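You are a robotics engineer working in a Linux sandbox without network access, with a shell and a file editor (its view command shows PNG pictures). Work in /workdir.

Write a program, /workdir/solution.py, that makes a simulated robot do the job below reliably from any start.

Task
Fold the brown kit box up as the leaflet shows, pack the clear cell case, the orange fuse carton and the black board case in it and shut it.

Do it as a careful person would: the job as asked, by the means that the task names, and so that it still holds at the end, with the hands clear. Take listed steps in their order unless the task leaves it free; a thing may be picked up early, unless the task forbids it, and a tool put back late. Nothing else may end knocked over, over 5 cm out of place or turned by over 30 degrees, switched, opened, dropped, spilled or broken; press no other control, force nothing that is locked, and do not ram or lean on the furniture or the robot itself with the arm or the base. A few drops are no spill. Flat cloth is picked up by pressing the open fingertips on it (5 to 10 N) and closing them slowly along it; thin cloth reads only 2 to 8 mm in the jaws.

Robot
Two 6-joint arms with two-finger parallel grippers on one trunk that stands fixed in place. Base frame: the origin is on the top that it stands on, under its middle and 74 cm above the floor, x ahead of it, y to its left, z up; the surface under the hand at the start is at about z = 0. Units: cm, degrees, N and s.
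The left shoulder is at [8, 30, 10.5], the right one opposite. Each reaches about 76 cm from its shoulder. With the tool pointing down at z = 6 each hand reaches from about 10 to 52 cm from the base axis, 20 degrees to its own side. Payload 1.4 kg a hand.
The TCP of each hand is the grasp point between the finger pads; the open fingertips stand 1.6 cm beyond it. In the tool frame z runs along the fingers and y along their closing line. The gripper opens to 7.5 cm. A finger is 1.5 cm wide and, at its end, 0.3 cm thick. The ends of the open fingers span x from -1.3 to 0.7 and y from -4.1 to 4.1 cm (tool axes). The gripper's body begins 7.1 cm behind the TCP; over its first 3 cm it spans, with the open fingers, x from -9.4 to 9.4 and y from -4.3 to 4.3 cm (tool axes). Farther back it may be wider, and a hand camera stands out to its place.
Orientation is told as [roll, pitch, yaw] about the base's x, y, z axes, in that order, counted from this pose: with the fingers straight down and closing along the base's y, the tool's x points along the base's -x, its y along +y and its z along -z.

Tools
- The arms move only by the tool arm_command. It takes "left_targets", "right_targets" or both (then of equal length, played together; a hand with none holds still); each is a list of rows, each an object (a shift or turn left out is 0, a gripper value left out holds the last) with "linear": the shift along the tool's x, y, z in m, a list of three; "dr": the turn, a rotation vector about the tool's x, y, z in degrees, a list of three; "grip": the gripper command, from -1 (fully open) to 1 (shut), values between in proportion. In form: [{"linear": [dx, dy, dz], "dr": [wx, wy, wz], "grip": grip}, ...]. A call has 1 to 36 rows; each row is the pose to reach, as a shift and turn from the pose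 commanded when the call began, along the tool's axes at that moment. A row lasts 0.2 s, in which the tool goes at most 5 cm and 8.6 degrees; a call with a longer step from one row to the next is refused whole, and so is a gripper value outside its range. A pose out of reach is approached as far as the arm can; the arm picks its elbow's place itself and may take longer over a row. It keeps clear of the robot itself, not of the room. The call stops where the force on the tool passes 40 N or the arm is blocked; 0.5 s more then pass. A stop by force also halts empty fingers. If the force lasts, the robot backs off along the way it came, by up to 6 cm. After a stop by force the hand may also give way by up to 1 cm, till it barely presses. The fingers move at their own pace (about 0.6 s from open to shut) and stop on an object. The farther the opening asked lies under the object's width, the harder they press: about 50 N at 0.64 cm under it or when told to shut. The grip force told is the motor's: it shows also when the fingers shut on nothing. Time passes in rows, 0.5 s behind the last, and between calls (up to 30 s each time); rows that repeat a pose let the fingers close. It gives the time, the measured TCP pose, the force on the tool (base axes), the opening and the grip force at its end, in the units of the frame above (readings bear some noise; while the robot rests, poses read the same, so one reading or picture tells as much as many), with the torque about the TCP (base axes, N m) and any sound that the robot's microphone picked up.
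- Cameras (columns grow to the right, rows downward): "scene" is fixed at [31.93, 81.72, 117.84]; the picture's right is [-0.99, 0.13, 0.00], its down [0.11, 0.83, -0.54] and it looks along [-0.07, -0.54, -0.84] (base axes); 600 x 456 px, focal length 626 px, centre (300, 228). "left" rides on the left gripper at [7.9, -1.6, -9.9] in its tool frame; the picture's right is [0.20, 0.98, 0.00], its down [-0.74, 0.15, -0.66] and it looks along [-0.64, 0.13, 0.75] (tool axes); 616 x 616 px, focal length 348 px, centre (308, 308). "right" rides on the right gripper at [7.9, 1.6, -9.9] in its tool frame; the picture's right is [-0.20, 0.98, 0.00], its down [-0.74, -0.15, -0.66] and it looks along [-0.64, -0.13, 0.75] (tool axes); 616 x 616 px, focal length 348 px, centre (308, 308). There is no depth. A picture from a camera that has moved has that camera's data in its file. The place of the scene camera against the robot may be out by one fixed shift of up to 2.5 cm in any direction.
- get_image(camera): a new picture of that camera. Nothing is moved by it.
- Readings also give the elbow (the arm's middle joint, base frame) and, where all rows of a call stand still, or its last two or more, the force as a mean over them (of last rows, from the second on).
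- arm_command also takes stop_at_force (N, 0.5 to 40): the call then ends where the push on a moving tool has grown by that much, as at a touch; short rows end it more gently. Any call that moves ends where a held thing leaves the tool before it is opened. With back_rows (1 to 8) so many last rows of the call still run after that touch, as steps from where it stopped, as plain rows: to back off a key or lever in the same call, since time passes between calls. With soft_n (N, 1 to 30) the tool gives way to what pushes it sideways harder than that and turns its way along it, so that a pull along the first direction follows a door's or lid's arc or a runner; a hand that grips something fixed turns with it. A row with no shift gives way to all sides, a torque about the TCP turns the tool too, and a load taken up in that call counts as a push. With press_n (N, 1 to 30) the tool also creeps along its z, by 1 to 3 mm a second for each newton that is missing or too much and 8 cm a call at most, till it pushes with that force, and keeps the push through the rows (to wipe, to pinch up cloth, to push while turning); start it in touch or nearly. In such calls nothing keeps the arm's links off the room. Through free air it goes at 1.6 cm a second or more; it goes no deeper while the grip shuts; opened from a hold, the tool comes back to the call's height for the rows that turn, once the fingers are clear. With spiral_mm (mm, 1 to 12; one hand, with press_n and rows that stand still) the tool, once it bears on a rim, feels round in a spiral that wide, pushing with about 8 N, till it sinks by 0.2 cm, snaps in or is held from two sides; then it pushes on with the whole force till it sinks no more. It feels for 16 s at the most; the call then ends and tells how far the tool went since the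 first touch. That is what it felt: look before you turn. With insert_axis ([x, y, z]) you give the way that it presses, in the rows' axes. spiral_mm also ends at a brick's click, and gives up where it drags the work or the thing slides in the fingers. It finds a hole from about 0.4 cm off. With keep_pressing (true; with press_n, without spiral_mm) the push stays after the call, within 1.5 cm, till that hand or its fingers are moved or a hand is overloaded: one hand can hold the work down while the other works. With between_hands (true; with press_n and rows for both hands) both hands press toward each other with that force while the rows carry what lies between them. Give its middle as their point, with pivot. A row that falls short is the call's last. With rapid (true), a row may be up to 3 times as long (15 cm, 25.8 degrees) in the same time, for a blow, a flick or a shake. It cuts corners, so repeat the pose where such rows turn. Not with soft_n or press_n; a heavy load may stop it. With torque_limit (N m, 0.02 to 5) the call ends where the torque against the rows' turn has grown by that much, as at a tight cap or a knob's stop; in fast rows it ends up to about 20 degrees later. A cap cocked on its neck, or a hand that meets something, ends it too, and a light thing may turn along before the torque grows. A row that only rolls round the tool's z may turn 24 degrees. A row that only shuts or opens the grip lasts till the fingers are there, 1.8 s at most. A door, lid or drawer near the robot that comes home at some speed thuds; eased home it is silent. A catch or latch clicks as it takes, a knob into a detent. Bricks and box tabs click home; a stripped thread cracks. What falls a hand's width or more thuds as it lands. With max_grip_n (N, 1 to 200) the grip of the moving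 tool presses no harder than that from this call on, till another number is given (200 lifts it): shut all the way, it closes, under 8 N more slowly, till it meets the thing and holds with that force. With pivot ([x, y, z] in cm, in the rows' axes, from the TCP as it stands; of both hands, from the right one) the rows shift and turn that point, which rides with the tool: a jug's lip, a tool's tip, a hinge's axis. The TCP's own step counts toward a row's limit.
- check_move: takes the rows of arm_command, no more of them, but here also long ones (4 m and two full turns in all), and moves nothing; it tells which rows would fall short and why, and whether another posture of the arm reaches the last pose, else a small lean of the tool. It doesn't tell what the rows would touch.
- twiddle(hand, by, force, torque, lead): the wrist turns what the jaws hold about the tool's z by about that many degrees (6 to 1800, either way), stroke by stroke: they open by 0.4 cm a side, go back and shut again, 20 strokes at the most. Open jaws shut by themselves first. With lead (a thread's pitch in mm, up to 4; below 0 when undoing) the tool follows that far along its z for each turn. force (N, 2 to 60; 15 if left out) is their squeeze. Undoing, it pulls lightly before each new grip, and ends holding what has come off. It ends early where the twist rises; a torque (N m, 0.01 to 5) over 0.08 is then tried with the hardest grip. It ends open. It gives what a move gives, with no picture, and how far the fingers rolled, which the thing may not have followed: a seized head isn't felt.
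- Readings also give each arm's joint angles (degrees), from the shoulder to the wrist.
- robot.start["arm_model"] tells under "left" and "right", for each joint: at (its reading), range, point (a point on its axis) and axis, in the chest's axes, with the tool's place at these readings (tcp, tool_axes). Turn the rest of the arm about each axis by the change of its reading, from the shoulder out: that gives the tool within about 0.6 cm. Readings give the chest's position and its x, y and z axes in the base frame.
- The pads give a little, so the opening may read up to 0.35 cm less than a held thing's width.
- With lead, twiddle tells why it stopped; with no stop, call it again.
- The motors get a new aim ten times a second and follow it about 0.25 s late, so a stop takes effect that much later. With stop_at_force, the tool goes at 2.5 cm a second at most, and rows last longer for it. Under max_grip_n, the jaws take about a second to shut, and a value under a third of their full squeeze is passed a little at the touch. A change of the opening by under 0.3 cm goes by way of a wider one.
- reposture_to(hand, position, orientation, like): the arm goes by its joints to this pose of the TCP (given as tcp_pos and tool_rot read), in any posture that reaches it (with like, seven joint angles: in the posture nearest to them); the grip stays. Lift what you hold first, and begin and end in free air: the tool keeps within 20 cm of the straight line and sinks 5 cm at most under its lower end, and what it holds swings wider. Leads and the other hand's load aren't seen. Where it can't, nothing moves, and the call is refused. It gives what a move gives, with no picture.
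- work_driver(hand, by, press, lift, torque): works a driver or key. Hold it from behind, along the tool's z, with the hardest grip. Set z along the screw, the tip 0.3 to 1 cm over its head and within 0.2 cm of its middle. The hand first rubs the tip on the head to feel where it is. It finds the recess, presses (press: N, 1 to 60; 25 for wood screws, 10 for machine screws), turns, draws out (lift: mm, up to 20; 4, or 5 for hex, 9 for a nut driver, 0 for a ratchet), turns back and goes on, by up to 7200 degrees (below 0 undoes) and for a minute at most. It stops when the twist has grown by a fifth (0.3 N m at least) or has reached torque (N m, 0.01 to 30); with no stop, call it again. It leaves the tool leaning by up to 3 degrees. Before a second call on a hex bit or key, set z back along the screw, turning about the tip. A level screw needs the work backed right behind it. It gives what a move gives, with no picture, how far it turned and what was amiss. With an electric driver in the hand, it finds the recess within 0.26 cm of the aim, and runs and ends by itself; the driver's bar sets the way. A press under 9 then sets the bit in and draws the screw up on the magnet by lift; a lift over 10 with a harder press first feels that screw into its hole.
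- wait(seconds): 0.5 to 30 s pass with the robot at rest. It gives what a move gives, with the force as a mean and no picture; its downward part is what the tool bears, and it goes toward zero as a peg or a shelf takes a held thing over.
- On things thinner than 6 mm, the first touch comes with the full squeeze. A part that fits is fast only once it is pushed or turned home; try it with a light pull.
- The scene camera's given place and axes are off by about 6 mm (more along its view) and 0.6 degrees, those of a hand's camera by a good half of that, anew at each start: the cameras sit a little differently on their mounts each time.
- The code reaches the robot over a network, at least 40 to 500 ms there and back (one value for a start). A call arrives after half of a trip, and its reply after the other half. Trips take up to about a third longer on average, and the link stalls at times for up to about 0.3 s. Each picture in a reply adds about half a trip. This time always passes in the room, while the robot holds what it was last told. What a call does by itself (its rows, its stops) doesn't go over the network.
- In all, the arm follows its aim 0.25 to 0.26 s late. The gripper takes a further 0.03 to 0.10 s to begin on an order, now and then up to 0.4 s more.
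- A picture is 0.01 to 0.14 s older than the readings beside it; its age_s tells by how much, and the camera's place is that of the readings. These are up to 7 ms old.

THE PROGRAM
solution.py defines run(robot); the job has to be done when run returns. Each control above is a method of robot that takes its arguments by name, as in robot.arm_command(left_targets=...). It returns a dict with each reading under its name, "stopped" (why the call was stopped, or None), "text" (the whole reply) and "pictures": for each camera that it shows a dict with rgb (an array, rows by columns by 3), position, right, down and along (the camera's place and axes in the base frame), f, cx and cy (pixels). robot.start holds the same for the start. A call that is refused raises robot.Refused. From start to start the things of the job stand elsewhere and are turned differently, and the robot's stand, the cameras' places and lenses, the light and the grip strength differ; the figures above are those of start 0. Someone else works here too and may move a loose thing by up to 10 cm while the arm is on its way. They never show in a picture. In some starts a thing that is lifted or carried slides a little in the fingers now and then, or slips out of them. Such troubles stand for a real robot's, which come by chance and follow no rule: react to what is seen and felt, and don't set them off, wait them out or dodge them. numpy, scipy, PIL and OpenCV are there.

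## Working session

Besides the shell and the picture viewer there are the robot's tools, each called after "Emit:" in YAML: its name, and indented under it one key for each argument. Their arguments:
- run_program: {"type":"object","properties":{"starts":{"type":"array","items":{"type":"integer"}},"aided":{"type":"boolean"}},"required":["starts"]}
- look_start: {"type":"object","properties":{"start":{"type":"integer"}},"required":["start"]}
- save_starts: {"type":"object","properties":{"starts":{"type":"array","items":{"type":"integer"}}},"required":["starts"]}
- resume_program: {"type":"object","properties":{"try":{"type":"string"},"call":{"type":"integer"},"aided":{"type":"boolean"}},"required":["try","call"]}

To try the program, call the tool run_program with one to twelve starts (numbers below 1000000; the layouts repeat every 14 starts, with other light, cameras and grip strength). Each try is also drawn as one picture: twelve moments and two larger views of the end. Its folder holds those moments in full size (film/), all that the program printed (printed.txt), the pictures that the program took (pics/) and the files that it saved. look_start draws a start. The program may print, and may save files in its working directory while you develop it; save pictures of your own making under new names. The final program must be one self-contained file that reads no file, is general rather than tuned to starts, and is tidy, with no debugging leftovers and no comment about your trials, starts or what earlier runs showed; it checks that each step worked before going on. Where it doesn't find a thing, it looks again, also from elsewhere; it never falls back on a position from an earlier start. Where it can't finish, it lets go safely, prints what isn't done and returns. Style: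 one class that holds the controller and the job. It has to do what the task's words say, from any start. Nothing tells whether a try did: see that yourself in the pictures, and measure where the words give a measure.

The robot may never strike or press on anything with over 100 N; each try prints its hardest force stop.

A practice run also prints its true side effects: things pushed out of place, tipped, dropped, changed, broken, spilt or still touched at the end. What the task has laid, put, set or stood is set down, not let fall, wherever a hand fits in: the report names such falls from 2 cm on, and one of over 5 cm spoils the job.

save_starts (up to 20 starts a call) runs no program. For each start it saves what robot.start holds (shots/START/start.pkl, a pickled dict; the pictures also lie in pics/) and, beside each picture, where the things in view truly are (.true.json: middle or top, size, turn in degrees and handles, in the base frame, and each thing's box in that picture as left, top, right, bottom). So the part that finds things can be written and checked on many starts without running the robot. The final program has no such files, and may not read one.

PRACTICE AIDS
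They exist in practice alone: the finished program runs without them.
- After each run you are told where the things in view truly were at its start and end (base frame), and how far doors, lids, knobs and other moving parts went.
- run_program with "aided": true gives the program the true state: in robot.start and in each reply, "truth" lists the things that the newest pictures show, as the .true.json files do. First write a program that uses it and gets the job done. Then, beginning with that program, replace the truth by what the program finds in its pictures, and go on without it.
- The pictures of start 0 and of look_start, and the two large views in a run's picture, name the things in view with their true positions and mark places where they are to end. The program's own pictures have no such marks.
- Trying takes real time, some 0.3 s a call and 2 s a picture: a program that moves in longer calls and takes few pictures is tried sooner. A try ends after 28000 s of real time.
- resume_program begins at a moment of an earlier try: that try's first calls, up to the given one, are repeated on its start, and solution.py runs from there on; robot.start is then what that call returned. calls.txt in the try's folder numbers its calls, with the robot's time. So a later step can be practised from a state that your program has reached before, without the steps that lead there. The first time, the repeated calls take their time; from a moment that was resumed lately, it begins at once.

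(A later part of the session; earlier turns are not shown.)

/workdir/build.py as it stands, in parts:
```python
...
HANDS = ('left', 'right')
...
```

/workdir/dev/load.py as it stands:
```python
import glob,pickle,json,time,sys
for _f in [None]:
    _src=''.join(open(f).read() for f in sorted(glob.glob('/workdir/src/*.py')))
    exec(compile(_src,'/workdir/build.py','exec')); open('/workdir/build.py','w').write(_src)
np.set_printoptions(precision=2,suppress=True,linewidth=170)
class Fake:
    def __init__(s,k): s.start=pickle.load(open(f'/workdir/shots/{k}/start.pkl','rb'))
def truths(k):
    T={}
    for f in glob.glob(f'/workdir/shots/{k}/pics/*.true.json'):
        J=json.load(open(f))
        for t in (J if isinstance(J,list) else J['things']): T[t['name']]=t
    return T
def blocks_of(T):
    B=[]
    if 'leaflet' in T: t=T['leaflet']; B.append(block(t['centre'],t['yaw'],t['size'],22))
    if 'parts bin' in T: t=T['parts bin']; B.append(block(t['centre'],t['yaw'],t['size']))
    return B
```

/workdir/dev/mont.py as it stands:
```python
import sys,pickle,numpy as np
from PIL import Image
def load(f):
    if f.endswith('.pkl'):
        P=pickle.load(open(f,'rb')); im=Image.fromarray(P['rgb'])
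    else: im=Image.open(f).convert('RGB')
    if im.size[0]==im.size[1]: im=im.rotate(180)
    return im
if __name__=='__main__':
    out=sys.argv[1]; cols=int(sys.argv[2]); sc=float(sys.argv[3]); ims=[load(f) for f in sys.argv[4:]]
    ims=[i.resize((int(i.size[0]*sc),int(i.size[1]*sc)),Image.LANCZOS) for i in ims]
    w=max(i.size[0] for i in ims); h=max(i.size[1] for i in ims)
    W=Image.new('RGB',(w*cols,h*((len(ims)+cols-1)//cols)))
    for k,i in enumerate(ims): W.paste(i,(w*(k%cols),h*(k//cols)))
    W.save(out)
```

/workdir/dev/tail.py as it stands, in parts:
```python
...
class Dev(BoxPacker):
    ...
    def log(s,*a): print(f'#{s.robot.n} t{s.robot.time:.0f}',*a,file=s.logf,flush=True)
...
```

```bash
cd /workdir; cat dev/t2.py dev/t4.py | cut -c1-220; ls shots/0 shots/0/pics; python3 dev/mont.py /tmp/m.png 3 .8 shots/{0,3,8,9,10,13}/pics/*scene.png
```

```text
import sys,glob; sys.path.insert(0,'/workdir/dev')
from flat import *
import flat
from scipy.optimize import least_squares
from scipy.sparse import lil_matrix
np.set_printoptions(precision=2,suppress=True,linewidth=170)
D=pickle.load(open('/workdir/dev/D9.pkl','rb'))
V=np.array(HALF,float)
bc=np.array([20.88,-14.1,0]); Rb=rot([0,0,1],229.)
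segs=[i for i in range(len(V)-1) if i not in SKIP and np.linalg.norm(V[i+1]-V[i])>0.6]
def samp(V):
    P=[];N=[];I=[]
    for s in (1,-1):
        for i in segs:
            a,b=V[i],V[i+1]; L=np.linalg.norm(b-a); t=(b-a)/L; n=np.array([-t[1],t[0]]); k=max(1,int((L-0.5)/0.3))
            for j in range(k):
                f=(0.25+(L-.5)*(j+.5)/k)/L; p=a+(b-a)*f; P.append([p[0],p[1]*s,0.3]); N.append([n[0],n[1]*s,0]); I.append((i,f,s))
    return np.array(P),np.array(N),np.array(I)
def edges(P,c,R,V,rng):
    S,N,I=samp(V); W=S@Rb.T+bc; N=N@Rb.T
    W[:,2]=np.where(((c-W)*N).sum(1)>0,0.0,0.3)
    f=cv2.GaussianBlur(P['rgb'].astype('f'),(0,0),0.7)
    u=proj(P,c,R,W); t=proj(P,c,R,W+0.1*np.cross(N,[0,0,1]))-u; n=np.stack([-t[:,1],t[:,0]],1); n/=np.linalg.norm(n,axis=1)[:,None]+1e-9
    n*=np.sign(((proj(P,c,R,W+0.1*N)-u)*n).sum(1))[:,None]
    s=np.arange(-rng-4,rng+4.01,0.5); pts=u[:,None]+n[:,None]*s[None,:,None]
    ch=[map_coordinates(f[...,k],[pts[...,1],pts[...,0]],order=1,cval=np.nan) for k in range(3)]
    v=(ch[0]-ch[2])/(ch[0]+ch[2]+10)
    out=[]
    for i in range(len(W)):
        a,b=v[i,:4].mean(),v[i,-4:].mean()
        if not(a>0.08 and b<-0.1 and ch[2][i,-4:].mean()>90) or (W[i]-c)@R[:,2]<3: continue
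        m=(a+b)/2; k=np.nonzero((v[i,:-1]>m)&(v[i,1:]<=m))[0]
        if len(k)!=1: continue
        k=k[0]; e=s[k]+0.5*(v[i,k]-m)/(v[i,k]-v[i,k+1])
        out.append(np.r_[I[i],W[i,2],u[i]+n[i]*e,n[i]])
    return np.array(out)
Ps=[pickle.load(open(d[-1],'rb')) for d in D]
cams=[]
for P in Ps:
    o=fitcam(P,bc,229.); cams.append([o['c'],o['R']])
V0=V.copy()
for rng in (7,5,3):
    E=[edges(P,c,R,V,rng) for P,(c,R) in zip(Ps,cams)]
    nv=V.size+1
    def res(x):
        Vx=x[:nv-1].reshape(-1,2); r=[]
        for k,(P,(c,R),e) in enumerate(zip(Ps,cams,E)):
            y=x[nv+6*k:nv+6*k+6]; i=e[:,0].astype(int); p=Vx[i]+(Vx[i+1]-Vx[i])*e[:,1:2]; p[:,1]*=e[:,2]
            W=np.c_[p,e[:,3]]@Rb.T+bc
            r.append(((proj(P,c+y[:3],Rot.from_rotvec(y[3:]/30).as_matrix()@R,W)-e[:,4:6])*e[:,6:8]).sum(1)+x[nv-1])
        w=np.full(V.shape,3.); w[[13,14],1]=100; w[[27,28],0]=100; w[[2,3],0]=100; w[[0,28],1]=100
        r.append(((Vx-V0)*w).ravel()); return np.concatenate(r)
    x0=np.r_[V.ravel(),0,np.zeros(6*len(Ps))]; n=sum(map(len,E)); sp=lil_matrix((n+V.size,len(x0)),dtype=int); a=0
    for k,e in enumerate(E): sp[a:a+len(e),nv+6*k:nv+6*k+6]=1; a+=len(e)
    sp[:,:nv]=1
    o=least_squares(res,x0,jac_sparsity=sp,loss='soft_l1',f_scale=0.4,max_nfev=40,x_scale='jac'); x=o.x
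    V=x[:nv-1].reshape(-1,2); print(rng,n,'rms',np.sqrt(np.mean(o.fun[:n]**2)),np.median(np.abs(o.fun[:n])),'bias',x[nv-1])
    cams=[[c+x[nv+6*k:nv+6*k+3],Rot.from_rotvec(x[nv+6*k+3:nv+6*k+6]/30).as_matrix()@R] for k,(c,R) in enumerate(cams)]
print([tuple(v) for v in V.round(2).tolist()])
Jm=o.jac.toarray(); out=[];a=0
for k,(d,P,(c,R),e) in enumerate(zip(D,Ps,cams,E)):
    Jk=Jm[a:a+len(e),nv+6*k:nv+6*k+6]*[1,1,1,30,30,30]; a+=len(e)
    out.append(dict(h=d[0],q=d[1],c=c,R=R,info=Jk.T@Jk,n=len(e),F=P['o'][d[0]+'_ft_force'],T=P['o'][d[0]+'_wrist_torque'],cam0=camof(P),p0=d[6],R0=d[7]))
pickle.dump(out,open('/workdir/dev/E9.pkl','wb'))
import sys; sys.path.insert(0,'/workdir/dev')
from flat import *
from scipy.optimize import least_squares
np.set_printoptions(precision=2,suppress=True,linewidth=170)
E=pickle.load(open('/workdir/dev/E9.pkl','rb')); st=pickle.load(open('/workdir/shots/9/start.pkl','rb'))
exec(open('/workdir/dev/t3.py').read().split("for h in")[0].split("start.pkl','rb'))")[1])
for h in ('left','right'):
    arm=Arm(st,h); D=[e for e in E if e['h']==h]
    Mt=np.median([e['R0'].T@(e['cam0'][0]-e['p0']) for e in D],0); MR=Rot.from_matrix([e['R0'].T@e['cam0'][1] for e in D]).mean().as_matrix()
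    print(h,Mt)
    G=np.array([grav(arm,e['q']) for e in D]); Q=np.array([e['q'] for e in D]); dQ=np.sign(np.diff(np.vstack([Q[:1]*0,Q]),axis=0))
    Ls=[np.linalg.cholesky(np.linalg.inv(np.linalg.inv(e['info'])*0.6**2+np.diag([.03**2]*3+[.001**2]*3))).T for e in D]
    for name,use in (('all',[0,2,3,5]),):
        def res(x,raw=False):
            r=[];rr=[]
            for e,g,dq,L in zip(D,G,dQ,Ls):
                q=e['q']+x[:6]+x[12:18]*g*(0 in use)+x[18:24]*dq*(2 in use)
                p,R=arm.fk(q)
                if 3 in use: R=R@Rot.from_rotvec(x[24:27],degrees=True).as_matrix()
                if 4 in use: R=Rot.from_rotvec(x[27:30],degrees=True).as_matrix()@R
                if 5 in use:
                    B=Rot.from_rotvec(x[30:33],degrees=True).as_matrix(); p=B@(p-arm.pt[0])+arm.pt[0]+x[33:36]/5; R=B@R
                c=p+R@(Mt+x[6:9]); Rc=R@Rot.from_rotvec(x[9:12],degrees=True).as_matrix()@MR
                d=np.r_[c-e['c'],Rot.from_matrix(Rc@e['R'].T).as_rotvec()]
                r.append(L@d); rr.append(np.r_[d[:3]+np.cross(d[3:],p-c),np.degrees(d[3:])])
            if raw: return np.array(rr)
            return np.r_[np.concatenate(r),x[:6]/3,x[6:9]/.3,x[9:12]/.4,x[12:]/3]
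        o=least_squares(res,np.zeros(36),loss='soft_l1',max_nfev=25); x=o.x
        print(name,'cost',round(o.cost),'tcp rms',res(x,True).std(0),'\n   off',x[:6],'mount',x[6:12],'sag',x[12:18],'dir',x[18:24],'\n   tool',x[24:27],'world',x[27:30],'base',x[30:33],x[33:36]/5)
    pickle.dump(dict(x=x,Mt=Mt,MR=MR),open(f'/workdir/dev/cal9_{h}.pkl','wb'))
shots/0:
pics
start.pkl

shots/0/pics:
000_left.json
000_left.png
000_left.true.json
000_right.json
000_right.png
000_right.true.json
000_scene.json
000_scene.png
000_scene.true.json
```

View /tmp/m.png

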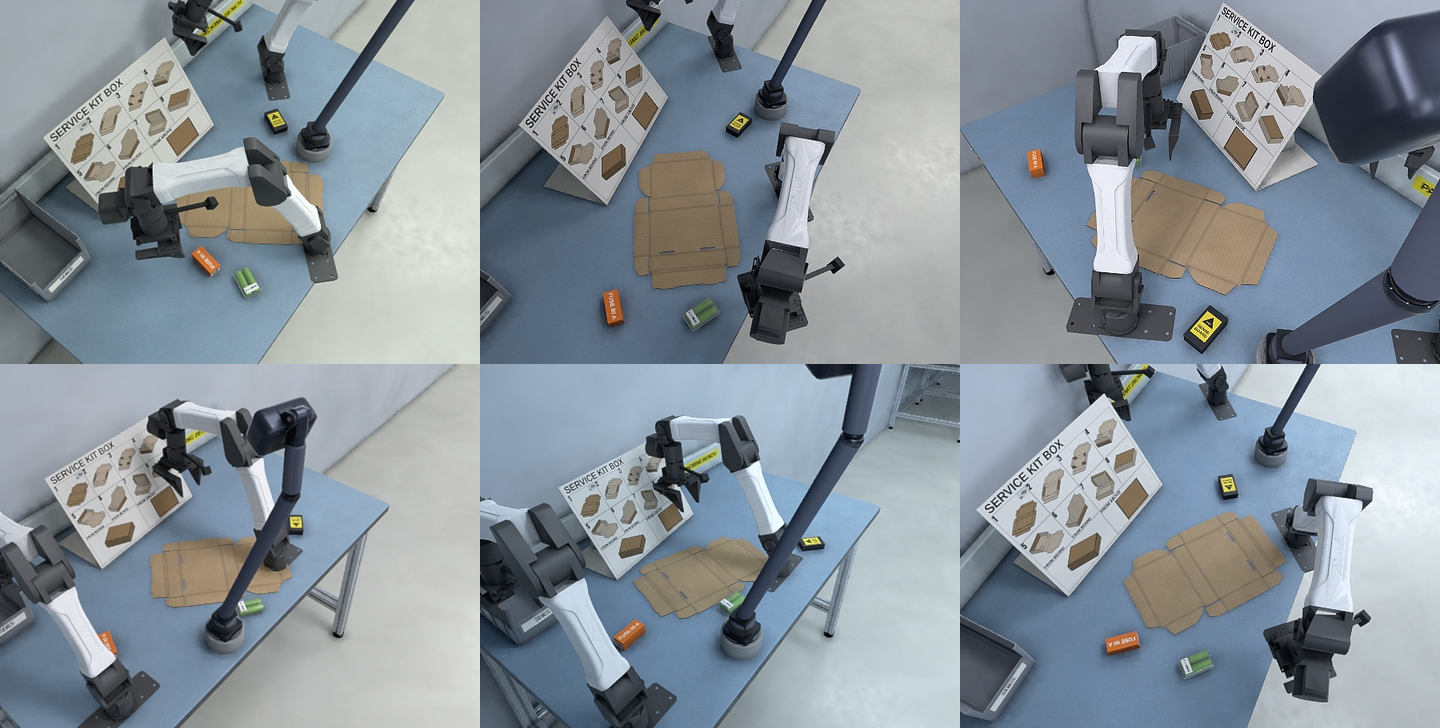

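Emit:
save_starts:
  starts: [14,15,16,17,18,19,20,21,22,23,24,25,26,27,36,37,38,51,52,66]

```text
shots/14: start.pkl, pics/000_scene.true.json, pics/000_right.true.json, pics/000_left.true.json
shots/15: start.pkl, pics/000_scene.true.json, pics/000_right.true.json, pics/000_left.true.json
shots/16: start.pkl, pics/000_scene.true.json, pics/000_right.true.json, pics/000_left.true.json
shots/17: start.pkl, pics/000_scene.true.json, pics/000_right.true.json, pics/000_left.true.json
shots/18: start.pkl, pics/000_scene.true.json, pics/000_right.true.json, pics/000_left.true.json
shots/19: start.pkl, pics/000_scene.true.json, pics/000_right.true.json, pics/000_left.true.json
shots/20: start.pkl, pics/000_scene.true.json, pics/000_right.true.json, pics/000_left.true.json
shots/21: start.pkl, pics/000_scene.true.json, pics/000_right.true.json, pics/000_left.true.json
shots/22: start.pkl, pics/000_scene.true.json, pics/000_right.true.json, pics/000_left.true.json
shots/23: start.pkl, pics/000_scene.true.json, pics/000_right.true.json, pics/000_left.true.json
shots/24: start.pkl, pics/000_scene.true.json, pics/000_right.true.json, pics/000_left.true.json
shots/25: start.pkl, pics/000_scene.true.json, pics/000_right.true.json, pics/000_left.true.json
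shots/26: start.pkl, pics/000_scene.true.json, pics/000_right.true.json, pics/000_left.true.json
shots/27: start.pkl, pics/000_scene.true.json, pics/000_right.true.json, pics/000_left.true.json
shots/36: start.pkl, pics/000_scene.true.json, pics/000_right.true.json, pics/000_left.true.json
shots/37: start.pkl, pics/000_scene.true.json, pics/000_right.true.json, pics/000_left.true.json
shots/38: start.pkl, pics/000_scene.true.json, pics/000_right.true.json, pics/000_left.true.json
shots/51: start.pkl, pics/000_scene.true.json, pics/000_right.true.json, pics/000_left.true.json
shots/52: start.pkl, pics/000_scene.true.json, pics/000_right.true.json, pics/000_left.true.json
shots/66: start.pkl, pics/000_scene.true.json, pics/000_right.true.json, pics/000_left.true.json
```

```bash
cd /workdir; export OMP_NUM_THREADS=1; cat > /tmp/a.py <<'E'
exec(open('/workdir/dev/load.py').read())
import os
def proj(P,W):
    d=np.asarray(W)-np.array(P['position']); z=d@np.array(P['along']); return np.stack([P['cx']+P['f']*(d@np.array(P['right']))/z,P['cy']+P['f']*(d@np.array(P['down']))/z],-1)
for k in sorted(map(int,os.listdir('/workdir/shots'))):
    st=Fake(k).start; P=st['pictures']['scene']; T=truths(k)
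    f=P['rgb'].astype(float)+1; a=np.log(f[...,0]/f[...,2]); b=np.log(f[...,1]/np.sqrt(f[...,0]*f[...,2])); v=f.mean(-1)
    blue=(a<-.25)&(v>50); br=(a>.35)&(a<1.1)&(b>-.05)&(b<.15)&(v>50); wh=(v>170)&(abs(a)<.2)
    print(k,k%14,np.round(P['position']),round(P['f']),P['rgb'].shape[:2],'blue',np.array([np.median(x[blue]) for x in (a,b,v)]),'brown',np.array([np.median(x[br]) for x in (a,b,v)]),'white',np.array([np.median(x[wh]) for x in (a,b)]),'hf',round(st['pictures']['left']['f']),round(st['pictures']['right']['f']), 'leaf',T.get('leaflet',{}).get('size'))
print(P.keys())
E
python3 /tmp/a.py
```

```text
0 0 [ 32.  82. 118.] 626 (456, 600) blue [ -0.29   0.04 139.33] brown [  0.39   0.07 130.67] white [0.01 0.03] hf 348 348 leaf [42.0, 19.3, 26.5]
1 1 [43. 91. 86.] 468 (456, 600) blue [ -0.31   0.01 145.67] brown [  0.37   0.04 126.33] white [-0.02  0.01] hf 348 348 leaf None
2 2 [ 38. 129.  84.] 626 (456, 600) blue [ -0.36   0.01 118.67] brown [ 0.39  0.04 95.67] white [-0.03  0.01] hf 348 348 leaf [42.0, 19.3, 26.5]
3 3 [41. 85. 94.] 527 (456, 600) blue [ -0.35   0.01 108.  ] brown [  0.37   0.04 104.33] white [-0.01  0.01] hf 348 348 leaf [42.0, 19.3, 26.5]
4 4 [ 56. 100.  70.] 552 (456, 600) blue [ -0.39   0.01 121.  ] brown [ 0.43  0.04 97.  ] white [-0.06  0.01] hf 348 348 leaf None
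5 5 [50. 81. 85.] 604 (456, 600) blue [ -0.33   0.01 147.  ] brown [  0.38   0.05 117.33] white [-0.02  0.02] hf 348 348 leaf [42.0, 19.3, 26.5]
6 6 [51. 81. 91.] 543 (456, 600) blue [ -0.38   0.02 133.33] brown [  0.42   0.05 104.33] white [-0.05  0.02] hf 348 348 leaf [42.0, 19.3, 26.5]
7 7 [ 51. 120.  77.] 626 (456, 600) blue [ -0.33   0.01 124.33] brown [  0.36   0.04 111.67] white [-0.01  0.01] hf 348 348 leaf None
8 8 [-32.  12.  78.] 552 (456, 600) blue [ -0.34  -0.   134.33] brown [  0.36   0.03 116.67] white [-0.05 -0.01] hf 348 348 leaf None
9 9 [-52.  58. 104.] 626 (456, 600) blue [ -0.32   0.01 138.33] brown [  0.37   0.04 131.67] white [0.   0.01] hf 348 348 leaf [42.0, 19.3, 26.5]
10 10 [-31.  53.  72.] 475 (456, 600) blue [ -0.42   0.02 123.33] brown [ 0.39  0.06 98.33] white [-0.1   0.02] hf 348 348 leaf [42.0, 19.3, 26.5]
11 11 [-39. -17.  69.] 481 (456, 600) blue [ -0.38   0.01 119.  ] brown [  0.43   0.05 101.33] white [-0.06  0.  ] hf 348 348 leaf [42.0, 19.3, 26.5]
12 12 [-76.  10. 101.] 602 (456, 600) blue [ -0.37  -0.01 136.67] brown [  0.43   0.02 103.67] white [-0.16 -0.02] hf 348 348 leaf [42.0, 19.3, 26.5]
13 13 [52. 76. 92.] 502 (456, 600) blue [ -0.39   0.01 133.  ] brown [  0.41   0.04 109.  ] white [-0.07  0.01] hf 348 348 leaf [42.0, 19.3, 26.5]
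14 0 [-78.  10.  93.] 626 (456, 600) blue [ -0.41   0.03 164.  ] brown [  0.38   0.05 118.  ] white [-0.1   0.02] hf 348 348 leaf [42.0, 19.3, 26.5]
15 1 [46. 99. 79.] 479 (456, 600) blue [ -0.38   0.   113.33] brown [ 0.43  0.03 96.67] white [-0.04  0.  ] hf 348 348 leaf None
16 2 [-96.   5. 126.] 626 (456, 600) blue [ -0.44   0.04 125.67] brown [ 0.39  0.07 93.  ] white [-0.12  0.02] hf 348 348 leaf [42.0, 19.3, 26.5]
17 3 [24. 85. 95.] 525 (456, 600) blue [ -0.31   0.01 112.33] brown [  0.41   0.04 104.33] white [0.02 0.01] hf 348 348 leaf [42.0, 19.3, 26.5]
18 4 [59. 89. 81.] 548 (456, 600) blue [ -0.4    0.02 123.67] brown [  0.42   0.05 102.33] white [-0.06  0.02] hf 348 348 leaf None
19 5 [55. 94. 70.] 596 (456, 600) blue [ -0.32   0.02 124.33] brown [  0.37   0.06 112.  ] white [-0.01  0.02] hf 348 348 leaf [42.0, 19.3, 26.5]
20 6 [39. 81. 93.] 533 (456, 600) blue [ -0.42   0.02 119.  ] brown [ 0.4   0.05 95.33] white [-0.08  0.02] hf 348 348 leaf [42.0, 19.3, 26.5]
21 7 [ 51. 110.  91.] 626 (456, 600) blue [ -0.3    0.01 122.  ] brown [  0.39   0.04 112.67] white [0.03 0.01] hf 348 348 leaf None
22 8 [-86.  34. 131.] 626 (456, 600) blue [ -0.38   0.02 143.33] brown [  0.42   0.05 103.67] white [-0.18  0.  ] hf 348 348 leaf None
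23 9 [-40.  44.  71.] 480 (456, 600) blue [ -0.35   0.02 130.  ] brown [  0.41   0.05 100.  ] white [-0.03  0.01] hf 348 348 leaf [42.0, 19.3, 26.5]
24 10 [-67.  89. 129.] 626 (456, 600) blue [ -0.32  -0.01 139.67] brown [  0.89  -0.02 100.  ] white [-0.18  0.01] hf 348 348 leaf [42.0, 19.3, 26.5]
25 11 [-98.  -4. 127.] 626 (456, 600) blue [ -0.38   0.02 119.  ] brown [ 0.44  0.05 95.  ] white [-0.08  0.  ] hf 348 348 leaf [42.0, 19.3, 26.5]
26 12 [ 60. 134. 148.] 626 (456, 600) blue [ -0.33   0.01 122.67] brown [  0.36   0.04 107.33] white [-0.01  0.01] hf 348 348 leaf [42.0, 19.3, 26.5]
27 13 [48. 82. 88.] 505 (456, 600) blue [ -0.43   0.03 144.33] brown [  0.36   0.06 114.33] white [-0.12  0.02] hf 348 348 leaf [42.0, 19.3, 26.5]
36 8 [-84.  18. 133.] 626 (456, 600) blue [ -0.34   0.02 148.33] brown [  0.39   0.05 112.  ] white [-0.12  0.01] hf 348 348 leaf None
37 9 [-16.  43.  87.] 542 (456, 600) blue [ -0.37   0.01 137.  ] brown [ 0.43  0.05 99.67] white [-0.06  0.01] hf 348 348 leaf [42.0, 19.3, 26.5]
38 10 [-28.  49.  78.] 477 (456, 600) blue [ -0.44   0.04 102.  ] brown [ 0.38  0.07 91.  ] white [-0.12  0.04] hf 348 348 leaf [42.0, 19.3, 26.5]
51 9 [-28.  40.  84.] 626 (456, 600) blue [ -0.35  -0.01 138.  ] brown [  0.43   0.03 100.67] white [-0.03 -0.  ] hf 348 348 leaf [42.0, 19.3, 26.5]
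52 10 [-22.  44.  86.] 622 (456, 600) blue [ -0.41   0.   140.33] brown [ 0.39  0.03 99.67] white [-0.08  0.  ] hf 348 348 leaf [42.0, 19.3, 26.5]
66 10 [-27.  62.  63.] 489 (456, 600) blue [ -0.37  -0.01 139.33] brown [  0.42   0.01 100.33] white [-0.06 -0.02] hf 348 348 leaf [42.0, 19.3, 26.5]
dict_keys(['position', 'right', 'down', 'along', 'f', 'cx', 'cy', 'age_s', 'rgb'])
```

```bash
cd /workdir; python3 dev/mont.py /tmp/m.png 4 .62 shots/{11,12,16,22,24,25,4,15,37,51,66,21}/pics/*scene.png;  python3 dev/mont.py /tmp/m2.png 6 .4 shots/{0,1,2,9,10,11}/pics/*left.png shots/{0,1,2,9,10,11}/pics/*right.png
```

```text
(no output)
```

View /tmp/m.png

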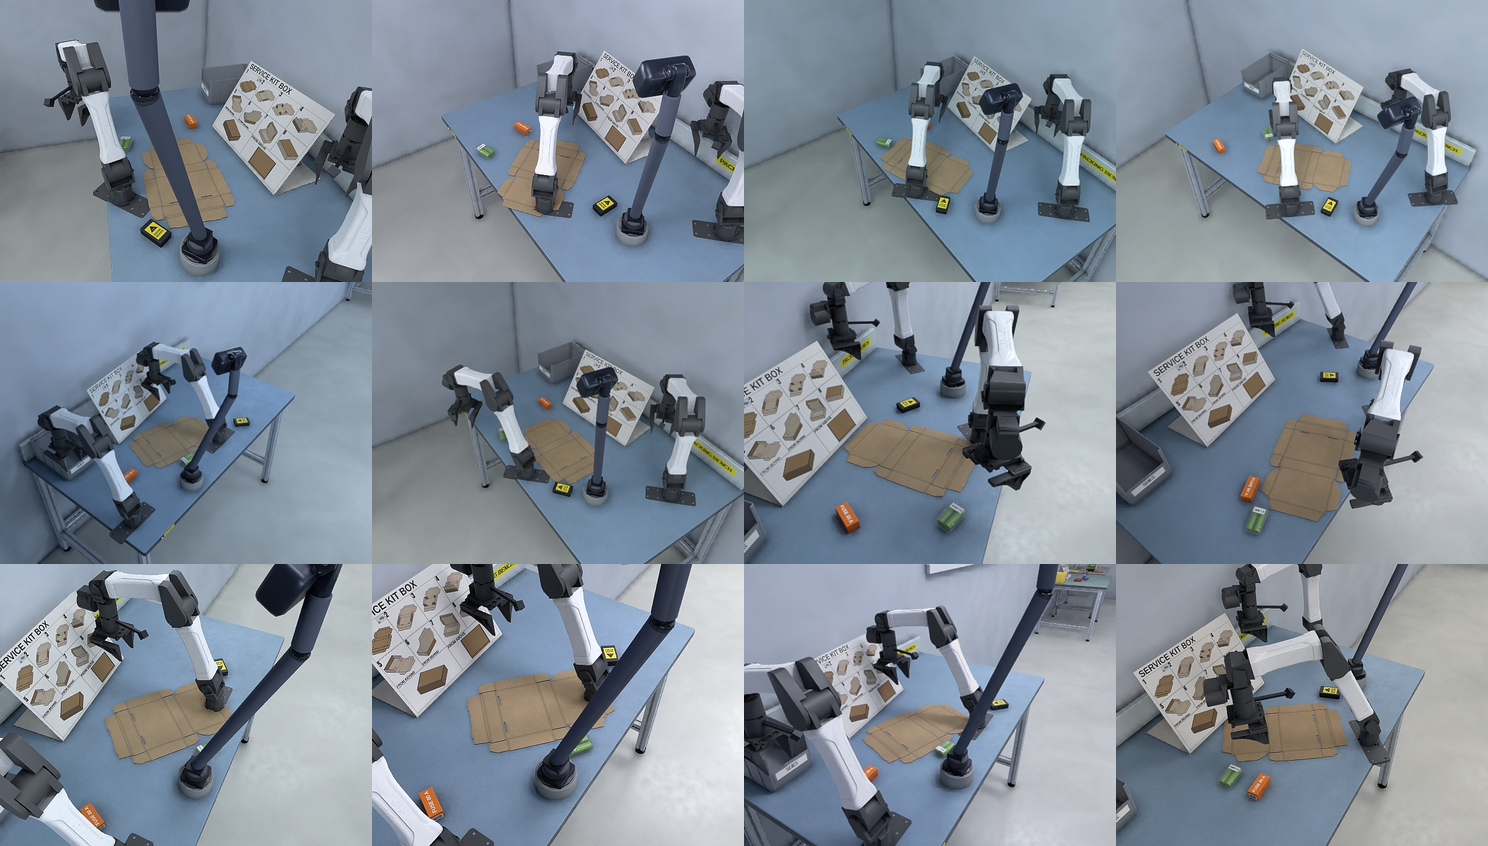

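View /tmp/m2.png

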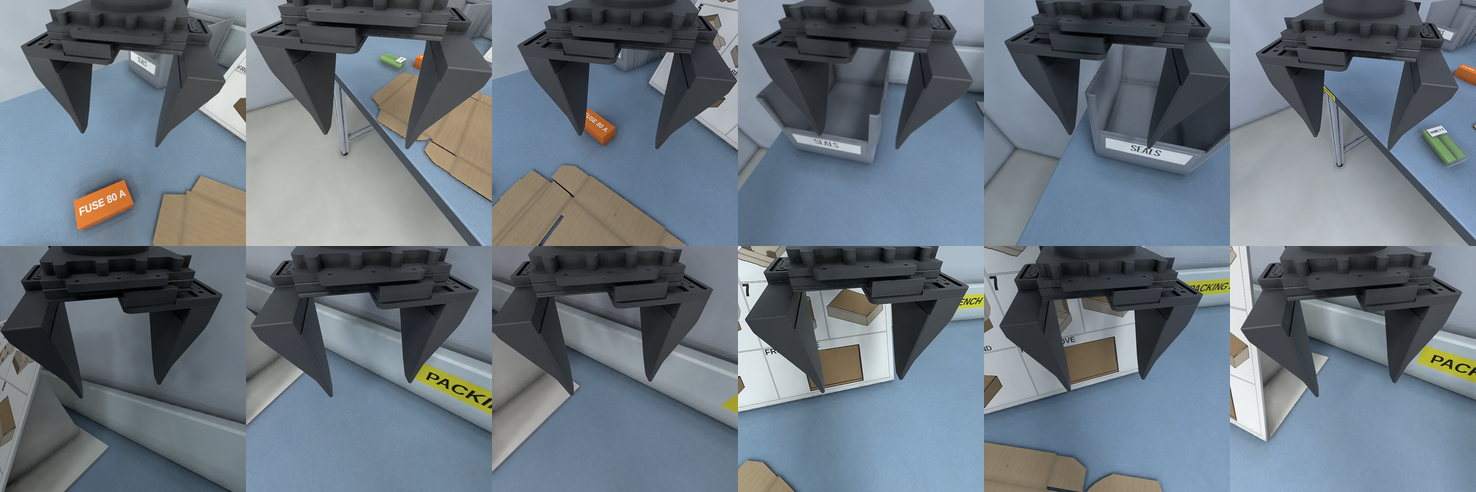

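```bash
cd /workdir; export OMP_NUM_THREADS=1
cat > /tmp/a.py <<'E'
exec(open('/workdir/dev/load.py').read())
import os
from PIL import Image
for h in HANDS:
    x=pickle.load(open(f'/workdir/dev/cal9_{h}.pkl','rb'))['x']; print(h,'off',x[:6],'mount',x[6:12],'sag',x[12:18],'dir',x[18:24],'tool',x[24:27],'base',x[30:33],x[33:36]/5)
def proj(P,W):
    d=np.asarray(W)-np.array(P['position']); z=d@np.array(P['along']); return np.stack([P['cx']+P['f']*(d@np.array(P['right']))/z,P['cy']+P['f']*(d@np.array(P['down']))/z],-1)
ims=[]
for k in (0,9,11,22,37,13):
    P=Fake(k).start['pictures']['scene']; im=P['rgb'].copy()
    for z in range(0,100,5):
        u=proj(P,[.3-.28*np.clip(z-11,0,40),0,z]); cv2.circle(im,tuple(map(int,u)),2,(255,0,0) if z%25 else (255,255,0),-1)
    ims.append(im)
Image.fromarray(np.vstack([np.hstack(ims[:3]),np.hstack(ims[3:])])).resize((1350,684)).save('/tmp/m.png')
P=pickle.load(open(sorted(glob.glob('/workdir/runs/004_start9/c_*.pkl'))[0],'rb')); print(P.keys(),P['o'].keys())
E
python3 /tmp/a.py; ls runs/066*/ runs/066*/pics | head -30; ls runs/02[4-8]*/*.png | head -20
```

```text
left off [0.11 0.33 0.88 0.79 1.37 1.4 ] mount [-0.1  -0.31 -0.14  0.06 -0.05  0.07] sag [ 0.    0.03 -0.13  0.66  0.78 -0.03] dir [-0.16 -0.03 -0.01 -0.01 -0.01 -0.04] tool [0.15 0.57 0.39] base [ 0.11 -1.07 -0.11] [ 0.22 -0.12 -0.3 ]
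right off [ 0.15  0.08  2.16 -3.93  0.44 -0.8 ] mount [ 0.05  0.06  0.18 -0.02  0.05 -0.03] sag [-0.    0.03 -0.2   0.9   1.41  0.  ] dir [-0.14 -0.01 -0.01 -0.05 -0.04 -0.03] tool [ 0.47 -0.08 -1.31] base [-0.02 -0.97  0.15] [-1.03  0.23  0.25]
dict_keys(['position', 'right', 'down', 'along', 'f', 'cx', 'cy', 'age_s', 'rgb', 'truth', 'o']) dict_keys(['stopped', 'time_s', 'left_tcp_pos', 'left_tool_rot', 'left_ft_force', 'left_mean force', 'left_wrist_torque', 'left_gripper_width', 'left_gripper_force', 'left_joint angles', 'left_elbow', 'right_tcp_pos', 'right_tool_rot', 'right_ft_force', 'right_mean force', 'right_wrist_torque', 'right_gripper_width', 'right_gripper_force', 'right_joint angles', 'right_elbow', 'chest position', 'chest axes'])
runs/066_start9/:
calls.txt
film
film.png
log.txt
pics
printed.txt
shut.png
solution.py

runs/066_start9/pics:
494_scene.json
494_scene.png
495_scene.json
495_scene.png
507_scene.json
507_scene.png
514_scene.json
514_scene.png
527_scene.json
527_scene.png
529_scene.json
529_scene.png
535_scene.json
535_scene.png
541_scene.json
541_scene.png
543_scene.json
543_scene.png
547_scene.json
runs/024_start9/film.png
runs/025_start9/film.png
runs/026_start9/film.png
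runs/027_start9/film.png
runs/028_start9/film.png
```

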